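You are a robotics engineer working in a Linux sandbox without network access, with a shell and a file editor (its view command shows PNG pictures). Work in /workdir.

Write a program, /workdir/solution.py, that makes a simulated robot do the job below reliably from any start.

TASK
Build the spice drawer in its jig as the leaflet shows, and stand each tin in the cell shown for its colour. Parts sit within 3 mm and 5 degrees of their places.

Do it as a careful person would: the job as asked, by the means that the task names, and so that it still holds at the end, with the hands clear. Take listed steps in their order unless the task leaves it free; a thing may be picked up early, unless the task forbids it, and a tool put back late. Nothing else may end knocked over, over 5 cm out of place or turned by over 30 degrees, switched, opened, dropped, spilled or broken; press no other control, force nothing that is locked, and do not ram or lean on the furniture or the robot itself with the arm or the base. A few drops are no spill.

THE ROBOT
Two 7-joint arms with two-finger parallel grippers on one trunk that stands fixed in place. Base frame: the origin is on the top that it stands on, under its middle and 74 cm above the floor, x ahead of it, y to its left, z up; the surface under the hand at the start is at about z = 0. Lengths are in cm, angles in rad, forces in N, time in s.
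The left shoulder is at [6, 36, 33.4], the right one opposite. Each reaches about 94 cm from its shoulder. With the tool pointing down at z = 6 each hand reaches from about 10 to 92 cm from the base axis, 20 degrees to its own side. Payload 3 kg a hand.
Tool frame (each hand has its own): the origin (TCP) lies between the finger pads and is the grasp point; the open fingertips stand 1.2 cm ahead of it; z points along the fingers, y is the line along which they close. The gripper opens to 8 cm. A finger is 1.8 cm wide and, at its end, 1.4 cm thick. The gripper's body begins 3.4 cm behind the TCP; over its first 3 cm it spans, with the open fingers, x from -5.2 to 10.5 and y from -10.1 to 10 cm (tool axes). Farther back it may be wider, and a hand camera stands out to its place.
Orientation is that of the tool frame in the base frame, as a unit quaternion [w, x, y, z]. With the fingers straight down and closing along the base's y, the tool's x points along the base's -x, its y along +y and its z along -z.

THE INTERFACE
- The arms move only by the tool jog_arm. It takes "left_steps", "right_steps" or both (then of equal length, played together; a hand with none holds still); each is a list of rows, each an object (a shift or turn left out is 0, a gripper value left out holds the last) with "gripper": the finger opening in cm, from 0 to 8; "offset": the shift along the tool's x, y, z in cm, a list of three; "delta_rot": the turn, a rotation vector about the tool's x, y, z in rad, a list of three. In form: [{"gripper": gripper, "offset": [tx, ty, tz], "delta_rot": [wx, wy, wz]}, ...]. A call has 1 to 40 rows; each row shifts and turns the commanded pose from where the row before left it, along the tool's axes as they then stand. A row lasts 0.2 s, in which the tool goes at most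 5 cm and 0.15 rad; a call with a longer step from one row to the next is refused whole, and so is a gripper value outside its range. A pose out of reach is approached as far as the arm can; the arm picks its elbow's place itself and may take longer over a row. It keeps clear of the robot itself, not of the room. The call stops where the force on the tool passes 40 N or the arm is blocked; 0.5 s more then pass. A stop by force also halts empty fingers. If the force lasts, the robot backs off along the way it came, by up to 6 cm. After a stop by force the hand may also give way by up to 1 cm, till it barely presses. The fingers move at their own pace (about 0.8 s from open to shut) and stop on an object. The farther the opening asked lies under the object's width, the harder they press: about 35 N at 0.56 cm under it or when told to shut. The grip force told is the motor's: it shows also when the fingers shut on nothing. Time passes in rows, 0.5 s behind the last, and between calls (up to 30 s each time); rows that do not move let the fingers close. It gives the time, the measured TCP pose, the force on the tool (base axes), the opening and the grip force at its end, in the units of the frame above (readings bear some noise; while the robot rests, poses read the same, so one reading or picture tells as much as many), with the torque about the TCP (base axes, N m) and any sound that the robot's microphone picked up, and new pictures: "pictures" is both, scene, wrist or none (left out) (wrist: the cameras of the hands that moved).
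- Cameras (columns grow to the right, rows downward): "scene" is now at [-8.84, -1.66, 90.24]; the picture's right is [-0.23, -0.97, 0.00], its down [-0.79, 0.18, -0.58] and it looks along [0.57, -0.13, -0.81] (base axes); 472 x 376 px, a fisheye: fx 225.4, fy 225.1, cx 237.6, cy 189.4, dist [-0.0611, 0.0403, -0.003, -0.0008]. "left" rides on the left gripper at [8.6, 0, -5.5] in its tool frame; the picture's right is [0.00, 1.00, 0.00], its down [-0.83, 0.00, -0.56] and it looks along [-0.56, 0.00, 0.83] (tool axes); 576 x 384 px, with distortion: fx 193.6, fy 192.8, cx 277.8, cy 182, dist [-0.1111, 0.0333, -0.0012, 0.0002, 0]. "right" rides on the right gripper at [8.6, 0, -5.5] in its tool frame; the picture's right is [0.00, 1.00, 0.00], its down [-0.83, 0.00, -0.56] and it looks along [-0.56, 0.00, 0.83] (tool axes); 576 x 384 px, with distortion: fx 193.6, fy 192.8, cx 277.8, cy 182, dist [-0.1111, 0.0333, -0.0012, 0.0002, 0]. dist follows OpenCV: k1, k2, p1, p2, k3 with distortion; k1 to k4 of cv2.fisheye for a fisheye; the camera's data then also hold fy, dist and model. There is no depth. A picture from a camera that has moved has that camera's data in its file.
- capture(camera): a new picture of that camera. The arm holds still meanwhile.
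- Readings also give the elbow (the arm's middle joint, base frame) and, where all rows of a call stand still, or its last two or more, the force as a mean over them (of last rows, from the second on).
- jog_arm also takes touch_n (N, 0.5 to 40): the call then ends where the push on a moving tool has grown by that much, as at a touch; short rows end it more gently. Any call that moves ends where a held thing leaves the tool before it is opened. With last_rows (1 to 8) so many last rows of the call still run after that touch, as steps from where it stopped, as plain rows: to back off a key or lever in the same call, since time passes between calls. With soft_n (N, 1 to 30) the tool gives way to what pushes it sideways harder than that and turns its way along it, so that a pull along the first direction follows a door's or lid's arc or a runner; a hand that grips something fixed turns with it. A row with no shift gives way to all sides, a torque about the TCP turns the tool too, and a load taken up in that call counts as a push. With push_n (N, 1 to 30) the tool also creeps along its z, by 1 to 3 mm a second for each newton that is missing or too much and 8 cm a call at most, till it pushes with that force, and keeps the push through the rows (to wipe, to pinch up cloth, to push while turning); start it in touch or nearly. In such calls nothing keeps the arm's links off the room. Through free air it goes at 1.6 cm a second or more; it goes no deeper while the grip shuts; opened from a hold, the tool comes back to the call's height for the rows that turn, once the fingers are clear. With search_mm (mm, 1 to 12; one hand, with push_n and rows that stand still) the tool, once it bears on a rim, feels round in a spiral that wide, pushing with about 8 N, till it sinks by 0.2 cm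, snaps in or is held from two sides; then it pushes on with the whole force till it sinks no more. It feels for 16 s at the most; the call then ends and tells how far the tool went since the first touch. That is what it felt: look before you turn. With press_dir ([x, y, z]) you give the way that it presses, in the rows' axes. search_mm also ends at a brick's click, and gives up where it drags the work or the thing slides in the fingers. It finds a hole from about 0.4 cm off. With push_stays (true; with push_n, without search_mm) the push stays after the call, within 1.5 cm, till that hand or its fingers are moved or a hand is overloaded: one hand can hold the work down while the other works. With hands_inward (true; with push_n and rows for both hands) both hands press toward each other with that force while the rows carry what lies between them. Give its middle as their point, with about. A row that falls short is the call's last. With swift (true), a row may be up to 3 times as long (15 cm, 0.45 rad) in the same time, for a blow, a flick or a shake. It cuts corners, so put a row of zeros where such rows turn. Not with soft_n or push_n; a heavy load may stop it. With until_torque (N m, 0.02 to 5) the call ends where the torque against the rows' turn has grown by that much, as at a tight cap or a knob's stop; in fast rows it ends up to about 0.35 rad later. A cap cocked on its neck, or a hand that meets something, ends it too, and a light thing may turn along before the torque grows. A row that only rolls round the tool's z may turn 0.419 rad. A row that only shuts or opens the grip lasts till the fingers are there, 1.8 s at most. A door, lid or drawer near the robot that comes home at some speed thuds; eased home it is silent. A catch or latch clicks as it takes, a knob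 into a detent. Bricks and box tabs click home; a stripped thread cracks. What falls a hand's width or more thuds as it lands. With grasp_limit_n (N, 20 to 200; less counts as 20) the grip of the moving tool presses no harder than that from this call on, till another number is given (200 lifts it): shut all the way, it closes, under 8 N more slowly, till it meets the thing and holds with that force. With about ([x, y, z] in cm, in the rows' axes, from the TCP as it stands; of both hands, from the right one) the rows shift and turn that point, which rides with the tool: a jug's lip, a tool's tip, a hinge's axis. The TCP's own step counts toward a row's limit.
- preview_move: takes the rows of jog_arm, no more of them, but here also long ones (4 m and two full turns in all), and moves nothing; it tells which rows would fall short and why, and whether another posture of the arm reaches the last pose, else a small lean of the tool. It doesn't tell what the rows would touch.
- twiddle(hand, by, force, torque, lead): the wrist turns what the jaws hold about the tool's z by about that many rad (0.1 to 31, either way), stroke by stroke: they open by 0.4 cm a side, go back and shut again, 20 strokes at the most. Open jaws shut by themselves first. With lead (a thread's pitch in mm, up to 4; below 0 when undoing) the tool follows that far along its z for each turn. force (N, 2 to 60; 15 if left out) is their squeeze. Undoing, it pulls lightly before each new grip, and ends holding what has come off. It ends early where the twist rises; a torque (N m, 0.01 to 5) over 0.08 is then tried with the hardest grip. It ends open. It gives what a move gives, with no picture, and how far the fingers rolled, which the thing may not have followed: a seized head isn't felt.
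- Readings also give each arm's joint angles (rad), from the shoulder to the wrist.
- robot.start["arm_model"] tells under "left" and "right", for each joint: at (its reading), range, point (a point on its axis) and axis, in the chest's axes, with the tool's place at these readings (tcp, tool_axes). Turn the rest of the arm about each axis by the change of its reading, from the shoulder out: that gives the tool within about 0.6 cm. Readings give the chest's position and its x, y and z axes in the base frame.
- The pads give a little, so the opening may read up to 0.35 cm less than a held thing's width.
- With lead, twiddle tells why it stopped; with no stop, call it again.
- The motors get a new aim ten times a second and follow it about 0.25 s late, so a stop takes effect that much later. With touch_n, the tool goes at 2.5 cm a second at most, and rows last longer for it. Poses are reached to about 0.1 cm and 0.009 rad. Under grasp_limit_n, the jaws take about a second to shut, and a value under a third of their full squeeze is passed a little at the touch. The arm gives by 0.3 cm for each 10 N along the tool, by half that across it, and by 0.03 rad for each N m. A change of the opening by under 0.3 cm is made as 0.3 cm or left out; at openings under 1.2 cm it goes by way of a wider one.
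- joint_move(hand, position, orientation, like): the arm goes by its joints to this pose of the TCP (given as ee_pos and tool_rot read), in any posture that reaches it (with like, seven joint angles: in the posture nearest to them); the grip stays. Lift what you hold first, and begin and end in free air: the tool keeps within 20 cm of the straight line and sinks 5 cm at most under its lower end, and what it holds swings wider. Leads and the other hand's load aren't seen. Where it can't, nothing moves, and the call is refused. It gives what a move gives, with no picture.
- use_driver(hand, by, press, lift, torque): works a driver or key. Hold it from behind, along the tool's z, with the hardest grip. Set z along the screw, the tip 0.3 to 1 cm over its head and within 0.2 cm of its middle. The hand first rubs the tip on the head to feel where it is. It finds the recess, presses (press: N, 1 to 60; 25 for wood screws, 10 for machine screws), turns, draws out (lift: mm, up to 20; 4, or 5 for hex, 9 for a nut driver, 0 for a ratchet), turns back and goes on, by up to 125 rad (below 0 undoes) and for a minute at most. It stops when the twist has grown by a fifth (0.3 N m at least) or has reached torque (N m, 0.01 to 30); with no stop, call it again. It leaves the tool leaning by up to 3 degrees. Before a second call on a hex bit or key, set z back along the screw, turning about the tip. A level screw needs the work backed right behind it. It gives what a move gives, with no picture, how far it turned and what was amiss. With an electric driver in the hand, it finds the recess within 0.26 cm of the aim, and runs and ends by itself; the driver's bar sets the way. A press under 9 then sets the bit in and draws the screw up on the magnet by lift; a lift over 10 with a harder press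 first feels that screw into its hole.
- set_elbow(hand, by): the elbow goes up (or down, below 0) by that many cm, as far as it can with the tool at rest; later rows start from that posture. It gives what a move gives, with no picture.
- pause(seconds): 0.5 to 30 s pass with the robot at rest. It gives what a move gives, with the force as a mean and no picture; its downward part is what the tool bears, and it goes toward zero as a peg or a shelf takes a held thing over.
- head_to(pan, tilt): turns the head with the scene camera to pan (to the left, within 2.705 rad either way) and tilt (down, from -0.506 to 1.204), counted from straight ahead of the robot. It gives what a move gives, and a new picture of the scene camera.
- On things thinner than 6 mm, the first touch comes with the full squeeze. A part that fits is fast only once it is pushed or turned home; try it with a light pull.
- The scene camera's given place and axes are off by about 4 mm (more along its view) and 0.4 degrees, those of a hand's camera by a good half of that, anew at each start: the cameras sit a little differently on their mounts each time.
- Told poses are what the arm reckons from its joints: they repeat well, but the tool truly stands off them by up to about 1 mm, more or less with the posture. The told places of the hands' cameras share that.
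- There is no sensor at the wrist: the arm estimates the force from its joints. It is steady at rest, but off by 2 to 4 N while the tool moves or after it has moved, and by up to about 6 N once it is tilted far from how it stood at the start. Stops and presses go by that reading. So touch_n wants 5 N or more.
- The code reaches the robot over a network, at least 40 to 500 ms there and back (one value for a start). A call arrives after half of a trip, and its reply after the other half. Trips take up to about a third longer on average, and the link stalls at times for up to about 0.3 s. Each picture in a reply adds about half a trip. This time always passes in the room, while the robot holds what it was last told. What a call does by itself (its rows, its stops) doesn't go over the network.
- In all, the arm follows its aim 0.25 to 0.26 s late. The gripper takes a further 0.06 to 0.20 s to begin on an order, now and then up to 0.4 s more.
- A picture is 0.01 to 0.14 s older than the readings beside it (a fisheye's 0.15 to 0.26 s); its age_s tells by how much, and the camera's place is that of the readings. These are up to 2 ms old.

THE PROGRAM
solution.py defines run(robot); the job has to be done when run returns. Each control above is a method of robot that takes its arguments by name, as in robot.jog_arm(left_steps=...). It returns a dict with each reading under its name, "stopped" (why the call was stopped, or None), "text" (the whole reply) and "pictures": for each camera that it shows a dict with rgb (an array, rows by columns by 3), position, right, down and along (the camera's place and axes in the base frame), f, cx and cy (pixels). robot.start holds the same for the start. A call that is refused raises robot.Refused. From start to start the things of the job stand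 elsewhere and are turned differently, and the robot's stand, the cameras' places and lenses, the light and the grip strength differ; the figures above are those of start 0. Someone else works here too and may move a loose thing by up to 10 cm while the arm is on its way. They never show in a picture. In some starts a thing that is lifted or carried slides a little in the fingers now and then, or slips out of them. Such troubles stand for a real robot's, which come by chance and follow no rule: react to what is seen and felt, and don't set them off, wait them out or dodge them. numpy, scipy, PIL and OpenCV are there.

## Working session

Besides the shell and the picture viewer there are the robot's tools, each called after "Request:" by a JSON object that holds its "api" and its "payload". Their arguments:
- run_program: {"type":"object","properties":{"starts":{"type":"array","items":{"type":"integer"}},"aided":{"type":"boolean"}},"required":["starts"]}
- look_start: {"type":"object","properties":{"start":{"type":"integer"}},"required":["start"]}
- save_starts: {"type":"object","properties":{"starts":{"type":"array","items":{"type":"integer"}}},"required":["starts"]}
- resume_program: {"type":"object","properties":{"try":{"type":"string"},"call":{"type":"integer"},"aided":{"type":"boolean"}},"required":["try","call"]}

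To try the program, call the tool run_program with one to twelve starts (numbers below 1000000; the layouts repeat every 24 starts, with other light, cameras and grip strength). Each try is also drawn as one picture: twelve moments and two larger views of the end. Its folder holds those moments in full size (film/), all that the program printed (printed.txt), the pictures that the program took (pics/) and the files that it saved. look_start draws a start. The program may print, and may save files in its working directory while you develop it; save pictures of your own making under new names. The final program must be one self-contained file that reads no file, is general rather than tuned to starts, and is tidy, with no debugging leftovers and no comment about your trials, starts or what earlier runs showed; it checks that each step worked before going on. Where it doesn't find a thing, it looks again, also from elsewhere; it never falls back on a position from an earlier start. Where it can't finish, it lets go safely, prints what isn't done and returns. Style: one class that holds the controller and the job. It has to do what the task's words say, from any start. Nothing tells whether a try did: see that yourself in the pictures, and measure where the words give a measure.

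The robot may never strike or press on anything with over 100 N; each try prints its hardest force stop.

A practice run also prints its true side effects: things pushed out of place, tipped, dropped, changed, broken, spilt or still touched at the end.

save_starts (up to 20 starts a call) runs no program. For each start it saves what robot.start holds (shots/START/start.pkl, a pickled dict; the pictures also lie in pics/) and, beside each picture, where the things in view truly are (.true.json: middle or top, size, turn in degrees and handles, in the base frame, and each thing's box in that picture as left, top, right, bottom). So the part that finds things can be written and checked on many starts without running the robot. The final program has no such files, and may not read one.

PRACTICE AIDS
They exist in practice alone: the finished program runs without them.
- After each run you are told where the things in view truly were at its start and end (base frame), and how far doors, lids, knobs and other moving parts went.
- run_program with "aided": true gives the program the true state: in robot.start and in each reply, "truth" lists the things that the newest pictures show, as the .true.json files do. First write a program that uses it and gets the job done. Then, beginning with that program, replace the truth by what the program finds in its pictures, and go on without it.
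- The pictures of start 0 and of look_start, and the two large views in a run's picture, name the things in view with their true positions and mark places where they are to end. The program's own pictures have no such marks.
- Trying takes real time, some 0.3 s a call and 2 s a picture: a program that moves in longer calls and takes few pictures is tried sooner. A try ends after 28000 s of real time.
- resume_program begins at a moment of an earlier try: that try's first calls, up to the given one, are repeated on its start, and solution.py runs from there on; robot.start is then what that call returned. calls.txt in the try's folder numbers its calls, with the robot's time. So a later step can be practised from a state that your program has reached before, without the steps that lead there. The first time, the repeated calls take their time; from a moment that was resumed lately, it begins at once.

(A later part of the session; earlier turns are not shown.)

```bash
cd /workdir && sed -n 1,330p src/g_job.py
```

```text
# ---------------------------------------------------------------- the job

SEATED = (0.04, 0.04, 0.02, 0.004, 0.001, 0.002)
RACKED = (0.3, 0.1, 0.03, 0.02, 0, 0.003)
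HELD = (0.12, 0.01, 0.1, 0.001, 0.002, 0.001)
WIDE, LOOSE = 5.6, 4.6
LEANS = (0, -0.3, 0.3, -0.55, 0.55, -0.8, 0.8, -1.05)
NUDGES = [(0, 0), (0, 0), (0.08, 0), (-0.08, 0), (0, 0.08), (0, -0.08)]


class Job:
    def __init__(self, robot):
        self.robot, self.now = robot, robot.start
        self.left, self.right = make_hand(robot.start, 'left'), make_hand(robot.start, 'right')
        self.jig = self.fixtures = self.page = self.discs = None
        self.boards = make_boards()
        self.tins = [Record(name=f'tin for cell {k + 1}', cell=cell, frame=None, tried=[], done=False) for k, cell in enumerate(CELLS)]

    # ------------------------------------------------------------ moving

    def tool(self, hand):
        w, *axis = self.now[hand.name + '_tool_rot']
        return pose(self.now[hand.name + '_ee_pos'], Rotation.from_quat([*axis, w]).as_rotvec())

    def width(self, hand):
        return self.now[hand.name + '_width']

    def jog(self, hand, rows, **options):
        """Play the rows. Tells whether they ran to their end."""
        hand.parked = False
        for first in range(0, len(rows), 40):
            self.now = self.robot.jog_arm(**{hand.name + '_steps': rows[first:first + 40]}, **options)
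            if hand.load and self.width(hand) < 0.3:
                thing, hand.load = hand.load, None
                thing.frame, thing.lost = None, self.tool(hand) @ relative(thing.frame)
                raise RuntimeError(f'the {thing.name} has slipped out of the fingers')
            if self.now['stopped']:
                return False
        return True

    def move(self, hand, *poses, step=4.5, **options):
        return self.jog(hand, rows_through([self.tool(hand), *poses], step), **options)

    def slide(self, hand, by, step=2.0, **options):
        return self.move(hand, shifted(self.tool(hand), by), step=step, **options)

    def to_height(self, hand, z, step=2.0, **options):
        return self.slide(hand, (0, 0, z - self.tool(hand)[2, 3]), step, **options)

    def grip(self, hand, opening):
        self.jog(hand, [{'gripper': float(opening)}])
        return self.width(hand)

    def can_follow(self, hand, poses):
        """Whether the arm reaches the last of these poses and misses those on the way by a trifle at most."""
        poses = [self.tool(hand)] + poses[::-(len(poses) // 41 + 1)][::-1]
        try:
            text = self.robot.preview_move(**{hand.name + '_steps': rows_through(poses, 400, 7)})['text']
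        except self.robot.Refused:
            return False
        miss = re.search(r'fall short: row ([\d, ]+).*?short by ([\d.]+) cm', text)
        if miss and float(miss[2]) < 1.2:
            rows = [int(row) for row in miss[1].split(',')]
            return len(rows) < 3 and all(poses[row][2, 3] > 13 for row in rows) and rows[-1] < len(poses) - 2
        return 'fall short' not in text

    def obstacles(self, *spared):
        """Points on all that is known to stand about, but for the spared things and those in hand."""
        clouds = [column((0, 0, 0), (0, 0, 4), 8), column((0, 0, 0), (-4, 0, 40), 4)]
        clouds += [column((6, y, 0), (6, y, 33), 7) for y in (-36, 36)]
        spared = [id(thing) for thing in (*spared, self.left.load, self.right.load)]
        frames = [self.jig, self.fixtures, self.page] + [t.frame for t in self.boards + self.tins if id(t) not in spared]
        for frame in filter(None, frames):
            clouds.append(carry(world(frame), TIN_SURFACE if frame.shape is TIN else surface(frame.shape.blocks)))
        return np.concatenate(clouds)

    def room(self, hand):
        room = hand_room(self.width(hand))
        if hand.load:
            corners = grid(*bounds(surface(hand.load.frame.shape.blocks, 99)))
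            room = np.r_[room, [bounds(carry(relative(hand.load.frame), corners))]]
        return room

    def way_to(self, hand, goal, height=CRUISE, tries=12, then=()):
        """A clear way to the goal that the arm can follow, and from which it can go on to more poses. Or None."""
        clear = ways(hand, self.tool(hand), goal, self.room(hand), self.obstacles(), height)
        return next((way for way in islice(clear, tries) if self.can_follow(hand, [*way, *then])), None)

    def make_room_for(self, hand):
        other = self.right if hand is self.left else self.left
        if self.jig and not other.parked:
            self.park(other)

    def follow(self, hand, way):
        if not way:
            raise RuntimeError(f'the {hand.name} hand finds no way')
        if not self.move(hand, *way):
            raise RuntimeError(f'the {hand.name} arm was stopped on its way')
        if np.any(np.greater(apart(self.tool(hand), way[-1]), (0.3, 0.02))):
            self.move(hand, way[-1])
        if np.any(np.greater(apart(self.tool(hand), way[-1]), (0.5, 0.04))):
            raise RuntimeError(f'the {hand.name} hand does not get to its goal')

    def travel(self, hand, goal, height=CRUISE):
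        self.make_room_for(hand)
        self.follow(hand, self.way_to(hand, goal, height))

    def park(self, hand):
        self.follow(hand, self.way_to(hand, downward((30, 62 * hand.side, 35), 0.5 * hand.side), 33))
        hand.parked = True

    # ------------------------------------------------------------ looking

    def look(self, hand, error=ARM_JITTER):
        picture = self.robot.capture(camera=hand.name)['pictures'][hand.name]
        tool = make_frame(told_pose(picture) @ inverse(hand.told), play=make_play(error),
                          shape=gripper_shape(max(self.width(hand), 0.1)))
        return make_view(picture, make_frame(hand.mount.local, tool, hand.mount.play), tool)

    def look_from(self, hand, goal, height=CRUISE):
        self.travel(hand, goal, height)
        return self.look(hand, ARM_ERROR)

    def look_around(self, point):
        """Views down on a place from four sides, by the hand that gets there more easily."""
        def goals(hand):
            radius, bearing = polar(hand, pose(point))[:2]
            radius = radius.clip(27, 60)
            return [from_polar(hand, radius + out, bearing + across / radius, 21, -across / 40, -0.45)
                    for out, across in ((-2, -8), (-2, 8), (11, 7), (11, -7))]

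        hand = min(self.left, self.right, key=lambda h: sum(strain(h, T) for T in goals(h)) + 0.3 * h.parked
                   + abs(polar(h, pose(point))[0] - 45) / 20)
        self.make_room_for(hand)
        self.grip(hand, 0)
        views = []
        for goal in goals(hand):
            way = self.way_to(hand, goal, 21, 4)
            if way:
                self.follow(hand, way)
                views.append(self.look(hand, ARM_ERROR))
        return views

    def stage(self, views, bodies):
        """Have the views match these bodies; all else that is known to stand about only hides them."""
        things = [t.frame for t in self.boards + self.tins if t is not self.left.load and t is not self.right.load]
        known = [f for f in [self.jig, self.fixtures, self.page] + things if f and not any(f is b for b in bodies)]
        for view in views:
            view.bodies = [facing(view, body) if body.shape is TIN else body for body in bodies]
            view.screens = known + ([view.tool] if view.tool else [])

    def at_jig(self, x, y, z, yaw=0.0, pitch=0.0):
        return downward((*carry(world(self.jig), (x, y, 0))[:2], z), yaw_of(world(self.jig)) + yaw, pitch)

    def built(self):
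        return [self.jig] + [board.frame for board in self.boards if board.done]

    def overview(self, aside=0.0):
        """Views of the whole table: by the head, with both arms out of its way, and by the hands from high up."""
        for hand in (self.right, self.left):
            if not hand.parked:
                self.park(hand)
        picture = self.robot.capture(camera='scene')['pictures']['scene']
        views = [make_view(picture, make_frame(told_pose(picture), play=make_play((0.4, 0.4, 0.5, 0.005, 0.005, 0.005))))]
        for hand, places in ((self.right, [(38, -48), (56, -42), (54, -12), (33, -15)]), (self.left, [(33, 10)])):
            self.grip(hand, 0)
            views += [self.look_from(hand, downward((x - aside / 3, y - aside * hand.side, 33), 0, -0.44), 33)
                      for x, y in places]
            if hand is self.right:
                self.park(hand)
        return views

    def find_jig(self, views):
        jig = make_frame(pose((30, 5, 0)), play=make_play((1, 1, 0, 0, 0, 0.05)), shape=DRAWER)
        views = [views[0], *views[-2:]]
        self.stage(views, [jig])
        search(views, jig, grid(span(14, 0.6), span(35, 0.6), [0], [0], [0], span(0.18, 0.06)), 1.6)
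        search(views[1:], jig, grid(span(2, 0.25), span(2, 0.25), [0], [0], [0], span(0.06, 0.02)))
        fit(views[1:], [jig.play])
        if found_share(jig) < 0.45:
            raise RuntimeError('the jig is not found')
        rebase(jig)
        self.jig, self.fixtures = jig, make_frame(pose(), jig, shape=FIXTURES)
        for board in self.boards:
            self.rack(board, board.racked[0, 3])

    def find_leaflet(self, views):
        foot = make_frame(world(self.jig) @ pose((25, 0, 0)), play=make_play((1, 1, 0, 0, 0, 0.05)))
        self.page = make_frame(pose(turn=(0, PAGE_LEAN, 0)), foot, make_play((0, 0, 0.3, 0, 0.02, 0)), PAGE)
        self.stage(views, [self.page])
        search(views, self.page, grid(span(6, 0.5), span(6, 0.5), [0], [0], [0], span(0.15, 0.025)), 2, foot)
        fit(views, [foot.play, self.page.play], (8, 6, 4, 3, 2))
        if found_share(self.page) < 0.4:
            raise RuntimeError('the leaflet is not found')

    def read_leaflet(self, views):
        foot = self.page.parent
        close = self.look_from(self.left, downward(carry(world(foot), (-6, -11, 15)), yaw_of(world(foot)), 0.26))
        self.stage(views + [close], [self.page])
        fit(views + [close], [foot.play, self.page.play])
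        self.discs = disc_colours(close, self.page)

    def calibrate(self, views):
        """Find how the cameras sit on their mounts from how the drawer looks from several sides."""
        close = []
        for hand, places in ((self.right, [(10, -14, 14, 0.3), (9, -6, 14, 1.57), (12, -8, 20, 0.9, -0.17)]),
                             (self.left, [(10, -14, 14), (9, -2, 14, 0.87), (14, 0, 22, 0, -0.17), (9, 6, 14, -1.57)])):
            self.grip(hand, 8)
            goals = [self.at_jig(*place) for place in places]
            close += [self.look_from(hand, goal) for goal in goals if strain(hand, goal) < 0.9]
        wrists = views[1:] + close
        self.stage(views + close, [self.jig])
        for view in close:
            rebase(self.jig)
            supposed = self.jig.local
            search([view], self.jig, grid(span(0.7, 0.1), span(0.7, 0.1), span(0.4, 0.1), [0], [0], [0]), 1.0)
            view.tool.play.off[:3] = (supposed - self.jig.local)[:3, 3] @ view.tool.local[:3, :3]
            self.jig.local = supposed
        mounts = [self.left.mount, self.right.mount]
        fit(wrists, [frame.play for frame in [self.jig] + mounts + [view.tool for view in wrists]], (4, 3, 3, 2))
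        if found_share(self.jig) < 0.5:
            raise RuntimeError('the drawer does not look as it should')
        fit(views[:1], [views[0].camera.play])
        rebase(self.jig, (0.15, 0.15, 0.07, 0.002, 0.002, 0.004))
        for hand in (self.left, self.right):
            hand.mount = make_frame(relative(hand.mount), play=make_play((0.08, 0.04, 0.04, 0.0015, 0.0015, 0.0015)))

    def find_tins(self, views):
        """Find the tins that aren't in their cells yet, and tell by their colours which is which."""
        wanted = [k for k, tin in enumerate(self.tins) if not tin.done]
        for k in wanted:
            self.tins[k].frame = None
        self.stage(views, [])
        feet, scores = tin_map(views, np.arange(-6, 76, 0.4), np.arange(-68, 40, 0.4))
        for frame, taken in ((self.jig, [(-4, 22, -19, 19, -1, 1), (-8, 23, 19, 46, -1, 1)]),
                             (self.page.parent, [(-1, 18, -22, 22, -1, 1)]),
                             (make_frame(pose()), [(-9, 8, -7, 7, -1, 1)] + mirrored((-9, 13, 27, 45, -1, 1)))):
            scores[within(carry(inverse(world(frame)), feet), np.reshape(taken, (-1, 3, 2)))] = 0
        guesses = peaks(feet, scores, len(wanted) + 2)
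        frames = [make_frame(pose(foot), play=make_play((0.5, 0.5, 0, 0, 0, 0)), shape=TIN) for foot, _ in guesses]
        self.stage(views[1:], frames)
        fit(views[1:], [frame.play for frame in frames])
        merits = [score + found_share(*[v.bodies[k] for v in views[1:]]) / 2 for k, (_, score) in enumerate(guesses)]
        frames = [frames[k] for k in np.argsort(merits)[::-1][:len(wanted)] if merits[k] > 0.55]
        if len(frames) < len(wanted):
            raise RuntimeError('not all tins are found')
        self.stage(views, frames)
        seen = tints([[tin_colour(view, frame) for frame in frames] for view in views])
        shown = tints([self.discs[wanted]])
        for k, choice in zip(wanted, linear_sum_assignment(((shown[:, None] - seen) ** 2).sum(-1))[1]):
            self.tins[k].frame = frames[choice]

    def survey(self):
        views = self.overview()
        self.find_jig(views)
        self.find_leaflet(views)
        self.calibrate(views)
        self.read_leaflet(views)
        self.find_tins(views)

    # ------------------------------------------------------------ boards

    def rack(self, board, x):
        """Suppose the board to stand upright in its lane, that far along."""
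        board.frame = make_frame(pose((x, *board.racked[1:3, 3])), self.jig, make_play(RACKED), board.shape)

    def grip_pose(self, board, along, pitch=0.0):
        T = world(board.frame)
        return downward(carry(T, (along, 0, board.height - 0.6)), yaw_of(T), pitch)

    def sight_racked(self, board, along, pitch=0.0):
        """Hover over a board in the rack and see where it stands. Gives the pose to grip it in."""
        hand = self.left
        self.grip(hand, board.thick + 1.4)
        self.travel(hand, shifted(self.grip_pose(board, along, pitch), (0, 0, 4.5)), 14)
        view, x = self.look(hand), relative(board.frame)[0, 3]
        for reach in (1.5, 10):
            self.rack(board, x)
            self.stage([view], [board.frame])
            search([view], board.frame, grid([0], span(0.25, 0.05), [0], [0], [0], [0]), 1.0)
            view.bodies = [make_frame(pose(), board.frame, shape=crosswise(board.shape))]
            search([view], view.bodies[0], grid(span(reach, 0.05), [0], [0], [0], [0], [0]), 1.0, board.frame, reach / 3)
            view.bodies = [board.frame]
            fit([view], [board.frame.play])
            if found_share(board.frame) > 0.45:
                return self.grip_pose(board, along, pitch)
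        raise RuntimeError(f'the {board.name} is not in its lane')

    def clasp(self, board, grip):
        hand = self.left
        self.move(hand, shifted(grip, (0, 0, 2.3)))
        if not self.move(hand, grip, step=0.5, touch_n=10):
            raise RuntimeError(f'the fingers met something at the {board.name}')
        if abs(self.grip(hand, 0) - board.thick) > 0.25:
            raise RuntimeError(f'the {board.name} is not between the fingers')

    def draw_out(self, board):
        """Slide a board that stands too near the shoulder along its lane till the upright hand reaches it."""
        hand, along = self.left, min(board.half - 1.4, 6.5)
        lane = world(board.frame)[:3, 0]
        start = carry(world(board.frame), (board.grip, 0, 0))
        by = next(d for d in np.arange(0, 20, 0.5) if np.linalg.norm((start + d * lane)[:2] - hand.shoulder) > 31)
        if by < 0.6:
            return
        radius = polar(hand, self.grip_pose(board, along))[0]
        self.clasp(board, self.sight_racked(board, along, -0.05 * max(32 - radius, 0)))
        before = self.tool(hand)[:3, 3]
        self.slide(hand, by * lane + (0, 0, 0.1), 0.5, touch_n=15)
        self.grip(hand, board.thick + 1.4)
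        board.frame.local = board.frame.local @ pose(((self.tool(hand)[:3, 3] - before) @ lane, 0, 0))
        self.slide(hand, (0, 0, 4))

    def take_board(self, board):
        hand = self.left
        self.draw_out(board)
        self.clasp(board, self.sight_racked(board, board.grip))
        board.lane, board.taken = board.frame, self.tool(hand)
        x, _, z = carry(inverse(board.taken), world(board.frame)[:3, 3])
        board.marks = top_marks(board, self.hold(hand, board, pose((x, 0, z), (0, np.pi, 0))))
        self.to_height(hand, 12, 1.5)

    def hold(self, hand, thing, local):
        """Note a thing as held about there in the hand, and measure how it sits. Gives the view of it."""
        thing.frame, hand.load = make_frame(local, play=make_play(HELD), shape=thing.frame.shape), thing
        view = self.look(hand)
        self.sight_held(hand, [view], [])
        return view
```

```bash
cd /workdir && sed -n 330,603p src/g_job.py
```

```text
    def sight_held(self, hand, views, built):
        """Measure the thing in the hand and what is built in the same pictures."""
        held = hand.load.frame
        self.stage(views, built)
        for view in views:
            view.bodies.append(make_frame(held.local, view.tool, held.play, held.shape))
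        fit(views, [frame.play for frame in [held, hand.mount] + built + [view.tool for view in views]], (5, 4, 3, 2))
        return found_share(*[view.bodies[-1] for view in views])

    def sits_level(self, board, view):
        """Whether the board is still level in the fingers. Notes how far it has slid down in them."""
        along, down, tilt = slip_of(board.marks, view)
        if abs(down - board.marks.slid) > 0.15:
            board.frame.local = shifted(board.frame.local, (0, 0, down - board.marks.slid))
            board.marks.slid = down
        return abs(along) < 0.22 and -0.25 < down < 0.65 and abs(tilt) < (0.035 if board.half > 10 else 0.135)

    def hosts(self, board):
        """The boards in the drawer that this one crosses."""
        return [host for host in self.boards if host.done and abs(host.seated[:3, 0] @ board.seated[:3, 0]) < 0.5]

    def slot_pose(self, board):
        """Where a board has to stand to meet the slots of those that it crosses."""
        nominal, crossings = world(self.jig) @ board.seated, []
        for host in self.hosts(board):
            point = np.array([carry(inverse(board.seated), host.seated[:3, 3])[0], 0, 3])
            moved = inverse(nominal) @ world(host.frame) @ inverse(host.seated) @ board.seated
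            crossings.append((point[0], *(carry(moved, point) - point)[:2]))
        if not crossings:
            return nominal
        along, dx, dy = np.transpose(crossings)
        yaw, y = np.polyfit(along, dy, 1)
        return nominal @ pose((dx.mean(), y, 0), (0, 0, yaw))

    def over_slot(self, board, foot, nudge=(0, 0)):
        """The tool pose that holds the board's foot at that height, in line with its slots."""
        return self.slot_pose(board) @ pose((*nudge, foot - FLOOR)) @ inverse(relative(board.frame))

    def line_up(self, board, foot, nudge, views):
        """Bring the board's foot to that height, in line with its slots. Gives the shift that is still missing, or
        None where the board has moved in the fingers."""
        hand, ends = self.left, grid((-board.half, board.half), [0], [0])
        for tries in range(4):
            views = views + [self.look(hand)]
            if not self.sits_level(board, views[-1]):
                return None
            self.sight_held(hand, views, self.built())
            tool, goal = world(views[-1].tool), self.over_slot(board, foot, nudge)
            miss = carry(goal @ relative(board.frame), ends) - carry(tool @ relative(board.frame), ends)
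            if tries == 3 or np.all(np.abs(miss) < (0.08, 0.08, 0.25)):
                return miss.mean(0)
            above = shifted(goal, (0, 0, 0.7))
            self.jog(hand, rows_through([tool, above], 0.7) + rows_through([above, goal], 0.18))

    def enter(self, board, entry, nudge, views):
        """Line the board up over its slots and start it in them. Tells whether it went in level."""
        hand, held = self.left, relative(board.frame)
        miss = self.line_up(board, entry + 0.35, nudge, views)
        if miss is None:
            return False
        hover = shifted(self.tool(hand), miss * (0.6, 0.6, 1)) @ held
        way = [hover @ pose((x, 0, z), (0, pitch, 0)) @ inverse(held) for x, z, pitch in board.way_in]
        return self.move(hand, *way, step=0.13, touch_n=15) and self.sits_level(board, self.look(hand))

    def insert(self, board, nudge):
        """Lower the board through its slots as far as it goes freely. Tells whether it has entered them all."""
        hand, views = self.left, []
        hover = self.over_slot(board, board.entries[0][0] + 1.2, (board.entries[0][1], 0))
        if board.half > 12:
            self.travel(hand, hover @ pose((7, 0, 0)), 15)
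            views = [self.look(hand)]
            self.move(hand, hover)
        else:
            self.travel(hand, hover, 15)
        for k, (entry, shift) in enumerate(board.entries):
            if k and not self.to_height(hand, self.over_slot(board, entry + 0.35)[2, 3], 0.2, touch_n=12):
                return False
            if not self.enter(board, entry, np.add(nudge, (shift, 0)), views):
                return False
        self.to_height(hand, self.over_slot(board, FLOOR + board.drop)[2, 3], 0.2, touch_n=12)
        return True

    def put_back(self, board):
        """Stand the held board in its lane again, which levels it."""
        hand = self.left
        self.to_height(hand, 17, 0.4)
        self.travel(hand, shifted(board.taken, (0, 0, 6.5)))
        self.slide(hand, (0, 0, -6.7), 0.25, touch_n=12)
        self.let_go(board, board.lane)

    def let_go(self, board, frame):
        self.left.load, board.frame = None, frame
        self.grip(self.left, board.thick + 1.2)
        self.to_height(self.left, 11)

    def press_home(self, board):
        """Press on a board with shut fingers, and feel whether its top is down where it belongs."""
        hand = self.left
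        top = self.grip_pose(board, board.grip) @ pose((0, 0, -1.8))
        self.grip(hand, 0)
        if apart(self.tool(hand), top)[0] > 6 or apart(self.tool(hand), top)[1] > 0.1:
            self.travel(hand, shifted(top, (0, 0, 5)), 12)
        self.move(hand, shifted(top, (0, 0, 3)), step=1, touch_n=12)
        for force in (12, 28):
            self.to_height(hand, top[2, 3] - force / 20, 0.25, touch_n=force)
            seated = self.tool(hand)[2, 3] < top[2, 3] + 0.25
            if seated:
                break
        self.to_height(hand, 11)
        if not seated:
            raise RuntimeError(f'the {board.name} does not sit in its place')

    def mount_board(self, board):
        for nudge in NUDGES:
            self.take_board(board)
            if self.insert(board, nudge):
                self.let_go(board, make_frame(board.seated, self.jig, make_play(SEATED), board.shape))
                self.press_home(board)
                board.done = True
                return
            self.put_back(board)
            for host in self.hosts(board):
                self.press_home(host)
        raise RuntimeError(f'the {board.name} does not go into its slots')

    # ------------------------------------------------------------ tins

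    def tin_grips(self, hand, tin, foot, pitch, most=1.15):
        """The poses with that lean in which the hand has room for a tin that stands there, the easiest first."""
        opening, gap = (LOOSE, 0.1) if foot[2] > FLOOR / 2 else (WIDE, 0.5)
        cloud, room = self.obstacles(tin), hand_room(opening)
        cap = np.add(foot, (0, 0, 5.4 + 1.2 * np.cos(pitch) + 0.9 * np.sin(abs(pitch))))
        grips = sorted((downward(cap, yaw, pitch) for yaw in np.arange(36) * np.pi / 18), key=lambda T: strain(hand, T))
        return (grip for grip in grips if strain(hand, grip) < most
                and all(clearance(cloud, room, shifted(grip, (0, 0, up))) > gap for up in (0, 2, 5, 10)))

    def go_to_tin(self, tin):
        """Bring a hand over the tin, if possible so that the same grip will do in the cell. Gives hand and grip."""
        for direct, most in ((True, 0.35), (True, 0.6), (False, 0.6), (False, 1.15)):
            for pitch, hand in product(LEANS, sorted((self.right, self.left), key=lambda h: h.parked)):
                if direct and next(self.tin_grips(hand, tin, self.cell_of(tin), pitch, most), None) is None:
                    continue
                for grip in islice(self.tin_grips(hand, tin, world(tin.frame)[:3, 3], pitch, most), 6):
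                    if all(name != hand.name or max(apart(grip, T)) > 0.1 for name, T in tin.tried):
                        tin.tried.append((hand.name, grip))
                        self.make_room_for(hand)
                        way = self.way_to(hand, shifted(grip, (0, 0, 5)), tries=2, then=[grip])
                        if way:
                            self.grip(hand, WIDE)
                            self.follow(hand, way)
                            return hand, grip
        tin.tried.clear()
        return None

    def free_spots(self, tin):
        """Places on the table beside the jig from which an upright hand can take the tin on to its cell."""
        spots = carry(world(self.jig), grid(np.arange(-6, 22, 2), np.arange(-50, -24, 2), [0]))
        gaps = cKDTree(self.obstacles()[:, :2]).query(spots[:, :2])[0]
        hands = [h for h in (self.right, self.left) if strain(h, from_polar(h, *polar(h, pose(self.cell_of(tin)))[:2], 7, 0, 0)) < 0.7]
        return [spots[k] for k in np.argsort(-gaps) if gaps[k] > 4.5 and
                any(35 < np.linalg.norm(spots[k, :2] - hand.shoulder) < 72 for hand in hands)][:12]

    def cell_of(self, tin):
        return carry(world(self.jig), (*tin.cell, FLOOR))

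    def sight_tin(self, hand, tin, reach=1.6, built=()):
        """Look for the tin about where it is thought to stand. Tells whether it is there."""
        view, (x, y, z) = self.look(hand), world(tin.frame)[:3, 3]
        tin.frame = None
        self.stage([view], [])
        feet = grid(x + span(reach, 0.1), y + span(reach, 0.1), [z])
        scores = np.nan_to_num(tin_scores(view, feet))
        tin.frame = make_frame(pose(feet[scores.argmax()]), play=make_play((0.3, 0.3, 0.05, 0, 0, 0)), shape=TIN)
        self.stage([view], [tin.frame, *built])
        fit([view], [frame.play for frame in (tin.frame, *built)], (3, 2))
        tin.score = scores.max()
        return scores.max() > 0.3 and found_share(view.bodies[0]) > 0.4

    def take_tin(self, hand, tin, grip):
        expected = world(tin.frame)
        if not self.sight_tin(hand, tin):
            tin.frame, tin.lost = None, expected
            raise RuntimeError(f'the {tin.name} is not where it stood')
        foot = world(tin.frame)[:3, 3]
        grip = shifted(grip, (foot - expected[:3, 3]) * (1, 1, 0))
        self.move(hand, shifted(grip, (0, 0, 2.3)))
        if not self.move(hand, grip, step=0.5, touch_n=10):
            raise RuntimeError(f'the fingers met something at the {tin.name}')
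        if abs(self.grip(hand, 0) - 2 * CAP_RADIUS) > 0.35:
            raise RuntimeError(f'the {tin.name} is not between the fingers')
        local = inverse(self.tool(hand)) @ pose(foot, (0, 0, yaw_of(self.tool(hand))))
        local[1, 3] = 0
        tin.frame, hand.load = make_frame(local, shape=TIN), tin

    def carry_tin(self, hand, tin, spots):
        """Carry the held tin over the first of these spots at which this grip will do. Gives that spot."""
        pitch = polar(hand, self.tool(hand))[4]
        for spot in spots:
            for grip in islice(self.tin_grips(hand, tin, spot, pitch, 0.9), 3):
                way = self.way_to(hand, shifted(grip, (0, 0, 6.5)), 16.5, 6, [grip])
                if way:
                    self.follow(hand, way)
                    return spot
        raise RuntimeError(f'the {tin.name} cannot be carried anywhere')

    def stand_tin(self, hand, tin, spot):
        """Stand the held tin on the spot beneath it: its cell, or one on the table."""
        level = self.tool(hand)
        if spot[2] > FLOOR / 2:
            view = self.look(hand)
            self.stage([view], self.built())
            view.screens.append(make_frame(tin.frame.local, view.tool, shape=TIN))
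            fit([view], [frame.play for frame in self.built()])
            spot = self.cell_of(tin)
        goal = shifted(level, spot - (level @ tin.frame.local)[:3, 3])
        self.move(hand, shifted(goal, (0, 0, 6)), step=0.25)
        if self.move(hand, shifted(goal, (0, 0, 1.2)), step=0.5, touch_n=10):
            self.move(hand, shifted(goal, (0, 0, -0.7)), step=0.2, touch_n=7)
        if self.tool(hand)[2, 3] > goal[2, 3] + 1.5:
            raise RuntimeError(f'the {tin.name} does not come down on its place')
        hand.load, tin.frame = None, make_frame(pose(spot), shape=TIN)
        tin.tried.clear()
        self.grip(hand, LOOSE)
        self.slide(hand, (0, 0, 5), 1.5)

    def centre_tin(self, hand, tin):
        """See that the tin under the hand stands in the middle of its cell, and shift it there if not."""
        for _ in range(4):
            if not self.sight_tin(hand, tin, 0.5, self.built()):
                tin.frame, tin.lost = None, pose(self.cell_of(tin))
                raise RuntimeError(f'the {tin.name} does not stand in its cell')
            miss = (self.cell_of(tin) - world(tin.frame)[:3, 3]) * (1, 1, 0)
            if np.linalg.norm(miss) < 0.2:
                return
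            over = shifted(self.tool(hand), (world(tin.frame)[:3, 3] - self.tool(hand)[:3, 3]) * (1, 1, 0))
            self.move(hand, shifted(over, (0, 0, -2.5)), shifted(over, (0, 0, -5)), step=0.7)
            self.grip(hand, 0)
            self.move(hand, *[shifted(self.tool(hand), miss * part + (0, 0, up)) for part, up in
                              ((0, 0.4), (1, 0.6), (1, 0))], step=0.2, touch_n=10)
            self.grip(hand, LOOSE)
            self.slide(hand, (0, 0, 5), 1.5)

    def move_tin(self, tin, aside=False):
        """Bring the tin one step on: into its cell or, if that can't be or isn't wanted yet, to a free spot."""
        found = self.go_to_tin(tin)
        if not found:
            others = [t for t in self.tins if t is not tin and t.frame and not t.done]
            near = min(others, key=lambda t: apart(world(t.frame), world(tin.frame))[0], default=None)
            if aside or not near or apart(world(near.frame), world(tin.frame))[0] > 14:
                raise RuntimeError(f'no hand can take the {tin.name}')
            return self.move_tin(near, aside=True)
        hand, grip = found
        spots = [self.cell_of(tin)][aside:] + self.free_spots(tin)
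        self.take_tin(hand, tin, grip)
        spot = self.carry_tin(hand, tin, spots)
        self.stand_tin(hand, tin, spot)
        if spot[2] > FLOOR / 2:
            self.centre_tin(hand, tin)
            tin.done = True

    # ------------------------------------------------------------ the whole

    def run(self):
        self.survey()
        for board in self.boards:
            self.mount_board(board)
        for tin in self.tins:
            while not tin.done:
                self.move_tin(tin)


def run(robot):
    Job(robot).run()
```

```bash
cd /workdir && for f in dev/spy.py dev/drops.py dev/collect.py dev/gather.py dev/sites.py dev/p1.py dev/p2.py dev/p3.py dev/ed.py dev/sh.py; do echo "#### $f"; cat $f; done
```

```text
#### dev/spy.py


# ---- development wrapper
import pickle, traceback, time as _time, sys as _sys
np.set_printoptions(precision=2, suppress=True, linewidth=200)
LAST = [0]
_slip_of = slip_of
def slip_of(m, v):
    LAST[0] = _slip_of(m, v); return LAST[0]
class Spy:
    def __init__(s, robot):
        s.r = robot; s.start = robot.start; s.Refused = robot.Refused; s.log = []; s.n = 0; s.truth = None
    def __getattr__(s, name):
        def call(**kw):
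            s.n += 1
            try: r = getattr(s.r, name)(**kw)
            except s.Refused as e:
                s.log.append((name, kw, str(e))); print('  REFUSED', name, e); raise
            s.log.append((name, kw, r))
            if 'truth' in r: s.truth = r['truth']
            if name == 'preview_move' and 'fall short' in r['text']: print('  #%d preview' % s.n, r['text'].split('(', 1)[1][:70])
            if r.get('stopped'):
                h = 'left' if 'left_steps' in kw else 'right'
                print('  #%d STOP' % s.n, r['stopped'][:110], r.get(h + '_ee_pos'), r.get(h + '_wrist_force'))
            if 'sound' in r['text'] or 'heard' in r['text']: print('  #%d SOUND' % s.n, [l for l in r['text'].split('\n') if 'sound' in l or 'heard' in l])
            return r
        return call
def trace(job, spy):
    def wrap_(name, after):
        f = getattr(job, name)
        def g(*a, **k):
            r = f(*a, **k)
            try: after(r, *a, **k)
            except Exception: traceback.print_exc(file=_sys.stdout)
            return r
        setattr(job, name, g)
    def off(f): return np.r_[f.play.off[:3], 100 * f.play.off[3:]]
    def vec(T): return np.r_[T[:3, 3], 100 * turn_of(T)]
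    def mnt(h): return vec(inverse(h.told) @ relative(h.mount))
    def truth(p):
        if not spy.truth: return ''
        t = min(spy.truth, key=lambda t: np.linalg.norm(np.array(t['centre'][:2]) - p[:2]))
        return 'T %s %s y%s t%s %s' % (t['name'][:7], t['centre'], t['yaw'], t['tilt'], t['foot_top_z'])
    H = {
     'survey': lambda r: print('#%d survey jig' % spy.n, world(job.jig)[:2, 3], '%.4f' % yaw_of(world(job.jig)), 'page', world(job.page.parent)[:2, 3], 'L', mnt(job.left), 'R', mnt(job.right), '\n   tins', *[world(t.frame)[:2, 3].round(1) for t in job.tins]),
     'sight_racked': lambda r, b, *a: print('#%d ==' % spy.n, b.name, 'racked', world(b.frame)[:3, 3], off(b.frame), 'share %.2f' % found_share(b.frame), truth(world(b.frame)[:3, 3])),
     'sight_held': lambda r, h, V, B: print('  #%d held' % spy.n, len(V), off(h.load.frame)[[0, 2, 4]], 'mnt', off(h.mount)[:3], 'jig', off(job.jig), 'sh %.2f %.2f' % (r, found_share(*B)), 'tcp', job.tool(h)[:3, 3],
          *(['miss', vec(inverse(job.slot_pose(h.load)) @ world(V[-1].bodies[-1]))] if hasattr(h.load, 'seated') and B else [])),
     'sits_level': lambda r, b, v: None if r and not np.any(np.abs(LAST[0]) > (.11, .11, .015)) else print('     #%d slip %s' % (spy.n, r), LAST[0], 'tcp', job.tool(job.left)[:3, 3], '' if r else '!!'),
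     'go_to_tin': lambda r, t: print('#%d NO GRIP' % spy.n, t.name) if not r else print('#%d PLAN' % spy.n, t.name, world(t.frame)[:2, 3], r[0].name, polar(*r), 'strain %.2f' % strain(*r), len(t.tried)),
     'carry_tin': lambda r, h, t, S: print('  #%d over' % spy.n, r, polar(h, job.tool(h))),
     'sight_tin': lambda r, h, t, *a: print('  #%d tin' % spy.n, r, h.name, world(t.frame)[:3, 3], 'score %.2f' % t.score, 'inJ', carry(inverse(world(job.jig)), world(t.frame)[:3, 3])[:2] - t.cell if a else '', truth(world(t.frame)[:3, 3])),
     'sight_held_tin': lambda r, h, B: print('     held at', relative(h.load.frame)[:3, 3], 'miss', (job.tool(h) @ relative(h.load.frame))[:3, 3] - job.cell_of(h.load)),
     'insert': lambda r, b, n: print('  #%d INSERT' % spy.n, b.name, n, r),
     'enter': lambda r, b, e, n, V: print('  #%d ENTER' % spy.n, b.name, e, n, r, job.now['left_wrist_force']),
     'press_home': lambda r, b: print('  #%d seated' % spy.n, b.name, truth(world(b.frame)[:3, 3]), 't', job.now['time_s']),
    }
    for k, v in H.items():
        if hasattr(job, k): wrap_(k, v)
def run(robot):
    import contextlib, io
    live = not isinstance(robot, Spy); spy = Spy(robot) if live else robot
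    job = Job(spy); trace(job, spy); t0 = _time.process_time(); globals()['JOB'] = job
    out = open('trace.txt', 'w', buffering=1) if live else _sys.stdout
    last = ''
    with contextlib.redirect_stdout(out):
        try: globals().get('script', Job.run)(job)
        except Exception as e: traceback.print_exc(file=_sys.stdout); last = repr(e)
    print('END', sum(t.done for t in job.boards), sum(t.done for t in job.tins), 'cpu %.0f' % (_time.process_time() - t0), last)
    if live:
        for name, kw, r in spy.log:
            if isinstance(r, dict):
                for p in r.get('pictures', {}).values(): p['rgb'] = cv2.imencode('.png', p['rgb'])[1]
        pickle.dump((robot.start, spy.log), open('log.pkl', 'wb'))
#### dev/drops.py
class Dropper:
    """dev only: lets go of the load after so many rows"""
    def __init__(s, job):
        s.job = job; s.count = None; s.jog = job.jog; job.jog = s
    def __call__(s, hand, rows, **o):
        if s.count is not None and hand.load and 'offset' in rows[0]:
            if s.count < len(rows):
                i = s.count; s.count = None; w = s.job.width(hand)
                rows = [dict(r) for r in rows[:i + 2]]; rows[i]['gripper'] = min(w + 1.2, 8)
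                s.jog(hand, rows); print('#%d DROP' % s.job.robot.n, hand.load.name, s.job.tool(hand)[:3, 3])
                s.job.robot.pause(seconds=1); s.jog(hand, [{'gripper': 0.0}])
                raise RuntimeError('not dropped')
            s.count -= len(rows)
        return s.jog(hand, rows, **o)
#### dev/collect.py
def script(job):
    import copy
    spy = job.robot; sites = []; D = Dropper(job)
    rng = np.random.default_rng(int(abs(job.now['left_ee_pos'][0] * 1000 + job.now['right_ee_pos'][1] * 37) + job.now['pictures']['scene']['rgb'].sum()) % 99991)
    def site(thing):
        V = job.look_around(thing.lost[:3, 3])
        for v in V: v.bodies = []; v.rgb = v.rgb.astype(np.uint8)
        print('SITE', thing.name, thing.lost[:3, 3], len(V), [(t['name'], t['centre'], t['yaw'], t['tilt'], t['foot_top_z']) for t in spy.truth if t['tilt'] not in (0, 180)])
        sites.append(copy.deepcopy(dict(name=thing.name, views=V, truth=spy.truth, jig=job.jig, fixtures=job.fixtures, page=job.page, boards=job.boards, tins=job.tins, n=spy.n, hands=(job.left, job.right), discs=job.discs)))
        pickle.dump(sites, open('sites.pkl', 'wb'))
    job.survey()
    k = rng.choice([0, 1, 2, 2, 3, 3, 4, 4, 5, 5, 6])
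    for board in job.boards[:k]: job.mount_board(board)
    def drop_board(board):
        D.count = int(rng.integers(4, {0: 10, 1: 21, 2: 28, 3: 29, 4: 29}.get(k, 21)))
        try: job.mount_board(board)
        except RuntimeError as e:
            print('#%d TROUBLE' % spy.n, e)
            if not board.frame: site(board)
        D.count = None
    drop_board(job.boards[k])
    if not job.left.load:
        k = 8; drop_board(job.boards[8])
    if job.left.load: return
    for tin in [job.tins[i] for i in rng.permutation(10)[:3]]:
        D.count = int(rng.integers(1, 20))
        try: job.move_tin(tin)
        except RuntimeError as e:
            print('#%d TROUBLE' % spy.n, e)
            if job.left.load or job.right.load: raise
            if not tin.frame: site(tin)
#### dev/gather.py
def script(job):
    spy = job.robot; sites = []
    def site(thing):
        p = thing.lost[:3, 3]; V = []
        hand = job.left if p[1] > -8 else job.right
        for dx, dy, yaw in ((0, 0, 0), (0, -9, .7), (0, 9, -.7), (12, 0, 0)):
            try:
                b = np.arctan2(*(p[:2] - hand.shoulder)[::-1]); job.grip(hand, 0)
                V.append(job.look_from(hand, downward((p[0] + dx + 2, p[1] + dy, 24), b + yaw, -.25)))
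            except RuntimeError as e: print('view', e)
        sites.append((thing.name, thing.lost, V, spy.truth, job.jig, job.page, [(t.name, t.frame, t.done) for t in job.boards + job.tins]))
        for v in V: v.bodies = v.screens = []; v.rgb = v.rgb.astype(np.uint8)
        pickle.dump(sites, open('sites.pkl', 'wb'))
    job.survey()
    for board in job.boards if not globals().get('TINS_ONLY') else []:
        try: job.mount_board(board)
        except RuntimeError as e:
            print('#%d TROUBLE' % spy.n, e)
            if not board.frame: site(board)
            raise
    for tin in job.tins:
        for k in range(4):
            try:
                if not tin.done: job.move_tin(tin)
            except RuntimeError as e:
                print('#%d TROUBLE' % spy.n, e)
                if job.left.load or job.right.load: raise
                for t in job.tins:
                    if not t.frame and not t.done:
                        site(t)
                        if 'stood' in str(e): job.find_tins(job.overview())
                        else: t.done = True; t.frame = None
#### dev/sites.py
exec(open('/workdir/dev/ft.py').read())
def all_sites(pat='02[5-9]'):
    out=[]
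    for f in sorted(glob.glob(f'/workdir/runs/{pat}_start*/sites.pkl')):
        for k,s in enumerate(pickle.load(open(f,'rb'))):
            s['id']=f.split('/')[-2].replace('start','')+'.%d'%k
            s['thing']=next(t for t in s['boards']+s['tins'] if t.name==s['name'])
            out.append(s)
    return out
def floats(s):
    for v in s['views']: v.rgb=v.rgb.astype(np.float32)
def ortho(v,c,z,half=18,ppc=10):
    n=int(2*half*ppc)
    return plane(v,(c[0]+half,c[1]+half,z),(0,-1/ppc,0),(-1/ppc,0,0),n,n)
#### dev/p1.py
exec(open('/workdir/dev/sites.py').read())
S=[s for s in all_sites() if ('tin' in s['name'])==(sys.argv[1]=='t')]
ims=[]
for s in S[int(sys.argv[2]):int(sys.argv[3])]:
    floats(s); im=ortho(s['views'][int(sys.argv[4])],s['thing'].lost[:3,3],3,19,10)
    cv2.putText(im,s['id']+' '+s['name'],(5,20),0,.6,(0,255,255),2); ims.append(im)
mont(ims,4,1); print(len(S))
#### dev/p2.py
exec(open('/workdir/dev/sites.py').read())
S=[s for s in all_sites() if 'tin' not in s['name']]
def solid(s,P,pad):
    fr=[s['jig']]+[t.frame for t in s['boards'] if t.frame]
    return np.any([within(carry(inverse(world(f)),P),f.shape.blocks+[-pad,pad]) for f in fr],0)
def true_of(s):
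    b=s['thing']; kind={20:'side',30:'back' if b.thick>1 else 'long',13:'short'}[int(2*b.half)]
    others=[carry(world(t.frame),(0,0,t.height/2)) for t in s['boards'] if t.frame]
    c=[t for t in s['truth'] if kind in t['name'] and min(np.linalg.norm(np.array(t['centre'])-o) for o in others)>1.5]
    return min(c,key=lambda t:np.linalg.norm(t['centre'][:2]-b.lost[:2,3])) if c else None
if sys.argv[0].endswith('p2.py'):
  for s in S[int(sys.argv[1])::2]:
    floats(s); b=s['thing']; t0=time.process_time()
    L=lines_in_space(s['views'],np.r_[b.lost[:2,3],4],10 if b.half<10 else 14)
    pickle.dump(L,open(f"/workdir/tmp/L_{s['id']}.pkl",'wb'))
    t=true_of(s); print(s['id'],b.name,'%.0fs'%(time.process_time()-t0),t and (t['centre'],t['yaw'],t['tilt'],t['foot_top_z']),flush=True)
#### dev/p3.py
exec(open('/workdir/dev/p2.py').read())
def lines_of(s):
    L=np.array(pickle.load(open(f"/workdir/tmp/L_{s['id']}.pkl",'rb')))
    solids=[s['jig']]+[t.frame for t in s['boards'] if t.frame]
    P=L[:,:1]+np.linspace(0,1,5)[:,None]*(L[:,1:]-L[:,:1])
    known=inside(solids+[s['page']],P,.25).mean(1)>.7
    Q=carry(inverse(world(s['jig'])),P); rail=(within(Q,np.reshape([(-9,24,19,46,0,2.1)],(-1,3,2))).mean(1)>.7)
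    return L[~known&~rail],solids
if sys.argv[0].endswith('p3.py'):
  for s in S[int(sys.argv[1])::2]:
    floats(s); b=s['thing']; t0=time.process_time(); V=s['views']
    for v in V:
        v.slopes=slopes_of(v,1.2); v.screens=[v.tool,s['jig'],s['page']]+[t.frame for t in s['boards']+s['tins'] if t.frame]+[s['fixtures']]
    L,solids=lines_of(s); t=true_of(s)
    C=planks_along(V,b,L[:80],solids,8); out=[]
    for sc,T in C:
        f,tr=match_board(V,b,T,b.half-3)
        W=world(f); c=carry(W,(0,0,b.height/2))
        sh=[]
        for v in V:
            v.bodies=[f]; fit([v],[make_play()],(2,)); sh+=f.hits
        ps=plank_scores(V,b,W[None],span(b.half-1,1))[0]
        out.append('    %s sc %.2f c %s tilt %3.0f err %.1f share %.2f n %d plank %.2f flips %s'%('*' if t and np.linalg.norm(c-t['centre'])<.5 else ' ',sc,c.round(1),np.degrees(np.arccos(W[2,2])),np.linalg.norm(c-t['centre']) if t else -1,np.mean(sh),len(sh),ps,np.round(tr,1)))
    print(s['id'],b.name,len(L),'%.0fs'%(time.process_time()-t0),t and (t['centre'],t['yaw'],t['tilt'],t['foot_top_z']),'\n'+'\n'.join(out[:6]),flush=True)
#### dev/ed.py
def sub(path,a,b,new):
    path='/workdir/src/'+path; s=open(path).read(); i=s.index(a); j=s.index(b,i+1) if b else len(s)
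    open(path,'w').write(s[:i]+new+s[j:])
def rep(path,a,b):
    path='/workdir/src/'+path; s=open(path).read(); assert a in s,a; open(path,'w').write(s.replace(a,b))
#### dev/sh.py
"""python dev/sh.py RUN scale cols call call ... : montage of raw pictures by call number"""
import sys,pickle,cv2,numpy as np; sys.path.insert(0,'/workdir/dev')
from mont import mont
st,log=pickle.load(open(f'/workdir/runs/{sys.argv[1]}/log.pkl','rb')); ims=[]
for k in sys.argv[4:]:
    for cam,p in log[int(k)-1][2]['pictures'].items():
        im=cv2.imdecode(p['rgb'],1)[...,::-1]
        im=np.ascontiguousarray(im if cam=='scene' else im[::-1,::-1])
        cv2.putText(im,k,(5,20),0,.6,(0,255,255),2); ims.append(im)
mont(ims,int(sys.argv[3]),float(sys.argv[2]))
```

```bash
cd /workdir && cat dev/ft.py dev/mont.py && export OMP_NUM_THREADS=1 OPENBLAS_NUM_THREADS=1 && cd dev && python p1.py b 0 12 0
```

```text
import sys,glob,json,os,pickle,time; sys.path.insert(0,'/workdir/dev')
for _f in sorted(glob.glob('/workdir/src/[a-z]_*.py')): exec(compile(open(_f).read(),_f,'exec'))
from mont import mont
np.set_printoptions(precision=3,suppress=True,linewidth=170)
def load(f):
    f=f.replace('.png','').replace('.json','')
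    p=json.load(open(f+'.json')); p['rgb']=cv2.imread(f+'.png')[...,::-1].copy()
    return p
def start(i): return pickle.load(open(f'/workdir/shots/{i}/start.pkl','rb'))
def told_mount(d,h):
    T=pose(d[h+'_ee_pos']); T[:3,:3]=Rotation.from_matrix(np.array(d['arm_model'][h]['tool_axes']).T).as_matrix()
    return inverse(T)@told_pose(d['pictures'][h])
def handview(f,M,mp,w,sig=(.05,.05,.05,.0015,.0015,.0015)):
    p=load(f); tool=make_frame(told_pose(p)@inverse(M),play=make_play(sig),shape=gripper_shape(w))
    v=make_view(p,make_frame(M,tool,mp),tool); v.name=f
    return v
def sceneview(f):
    p=load(f) if isinstance(f,str) else f
    return make_view(p,make_frame(told_pose(p),play=make_play((.4,.4,.5,.005,.005,.005))))
def overlay(v,s=2,reach=3,rot=True):
    im=cv2.resize(np.clip(v.rgb,0,255).astype(np.uint8)[...,::-1],None,fx=s,fy=s,interpolation=cv2.INTER_CUBIC)
    for b,(P,A,L) in zip(v.bodies,visible_edges(v) if v.bodies else []):
        if not len(P): continue
        T=world(b); px,n=edge_normals(v,carry(T,P),A@T[:3,:3].T); o,t=snap(v,px,n,reach)
        for a,nn,oo,tt in zip(px,n,o,t):
            c=(0,255,0) if abs(oo)<1.2 and tt>.15 else (0,0,255) if tt>.15 else (255,0,0)
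            f=lambda q:tuple(int(round(x*16)) for x in (q+.5)*s-.5)
            cv2.circle(im,f(a),18,c,-1,cv2.LINE_AA,4)
            if tt>.15: cv2.line(im,f(a),f(a+nn*oo),(0,255,255),1,cv2.LINE_AA,4)
    return im[::-1,::-1].copy() if rot and not v.fisheye else im
def edge_table(views,shape,reach=4,minn=8):
    D={}
    for v in views:
        for b,(P,A,L) in zip(v.bodies,visible_edges(v)):
            if b.shape is not shape or not len(P): continue
            T=world(b); W=carry(T,P); px,n=edge_normals(v,W,A@T[:3,:3].T); o,t=snap(v,px,n,reach)
            rate=((project(v,W+0.001*np.eye(3)[:,None])-px)*n).sum(-1).T/0.001@T[:3,:3]
            for k in range(len(P)):
                if t[k]>.2: D.setdefault(L[k],[]).append(np.r_[rate[k],o[k],t[k]])
    for l,r in sorted(D.items()):
        r=np.array(r)
        if len(r)<minn: continue
        x=np.zeros(3)
        for _ in range(8):
            w=r[:,4]/(1+((r[:,3]-r[:,:3]@x)/.7)**2); H=r[:,:3].T@(r[:,:3]*w[:,None])+np.eye(3)*60; x=np.linalg.solve(H,r[:,:3].T@(w*r[:,3]))
        P=shape.points[shape.lines==l]
        print('xyz'[shape.axes[shape.lines==l][0].argmax()],np.round(P.mean(0),2),len(r),'shift',np.round(x,2),'sd',np.round(np.sqrt(np.diag(np.linalg.inv(H))),2),'mad %.2f'%np.median(np.abs(r[:,3]-r[:,:3]@x)))
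JY={6:-3,13:-3,14:-3,15:-3,16:-3,17:-3,19:-3,5:2,9:2,0:17,3:17,11:17,7:27}
def JJ(i):
    i%=24
    return (25. if i in (8,17) else 30.),float(JY.get(i,7))
RECS={int(f.split('start')[1].split('/')[0]):f for f in sorted(glob.glob('/workdir/runs/01[12]_start*/rec.pkl'))}
def rec(i):
    r=pickle.load(open(RECS[i],'rb')); mp={h:make_play((.17,.17,.17,.003,.003,.003)) for h in ('left','right')}; V=[]
    for tag,h,p,w,ql,qr in r['pics']:
        if h=='scene': v=sceneview(p)
        else:
            M=told_mount(r['start'],h); tool=make_frame(told_pose(p)@inverse(M),play=make_play((.05,.05,.05,.0015,.0015,.0015)),shape=gripper_shape(max(w,.1)))
            v=make_view(p,make_frame(M,tool,mp[h]),tool)
        v.tag=tag; v.hand=h; v.q={'left':ql,'right':qr}; V.append(v)
    return r,V,mp
def bgr(v): 
    im=v.rgb.astype(np.uint8)[...,::-1]
    return im if v.fisheye else im[::-1,::-1]
def calib(i):
    r,V,mp=rec(i); jig=make_frame(pose((*JJ(i),0)),play=make_play((1,1,0,0,0,.01)),shape=DRAWER); face=make_frame(np.eye(4),jig,shape=FACE); fx=make_frame(np.eye(4),jig,shape=FIXTURES)
    for v in V: v.bodies=[jig,face]; v.screens+=[fx]
    W=[v for v in V if not v.fisheye]
    fit(W,[jig.play,*mp.values()]+[v.tool.play for v in W],(6,4,3,2))
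    fit(V[:1],[V[0].camera.play],(4,3,2))
    return r,V,mp,jig
def plane(v,o,u,w,nu,nv):
    g=np.asarray(o,float)+np.arange(nu)[None,:,None]*np.asarray(u,float)+np.arange(nv)[:,None,None]*np.asarray(w,float)
    return sample(v.rgb,project(v,g)).astype(np.uint8)[...,::-1].copy()
import sys,cv2,numpy as np
def mont(files,cols,scale=1,out='tmp/m.png',crop=None,rot=False):
    ims=[]
    for f in files:
        im=cv2.imread(f) if isinstance(f,str) else f
        if crop: im=im[crop[1]:crop[3],crop[0]:crop[2]]
        if rot: im=im[::-1,::-1]
        im=cv2.resize(im,None,fx=scale,fy=scale,interpolation=cv2.INTER_CUBIC if scale>1 else cv2.INTER_AREA)
        ims.append(im)
    h=max(i.shape[0] for i in ims);w=max(i.shape[1] for i in ims)
    rows=(len(ims)+cols-1)//cols
    M=np.zeros((rows*h,cols*w,3),np.uint8)
    for k,i in enumerate(ims):
        M[(k//cols)*h:(k//cols)*h+i.shape[0],(k%cols)*w:(k%cols)*w+i.shape[1]]=i
    cv2.imwrite('/workdir/'+out,M)
21
```

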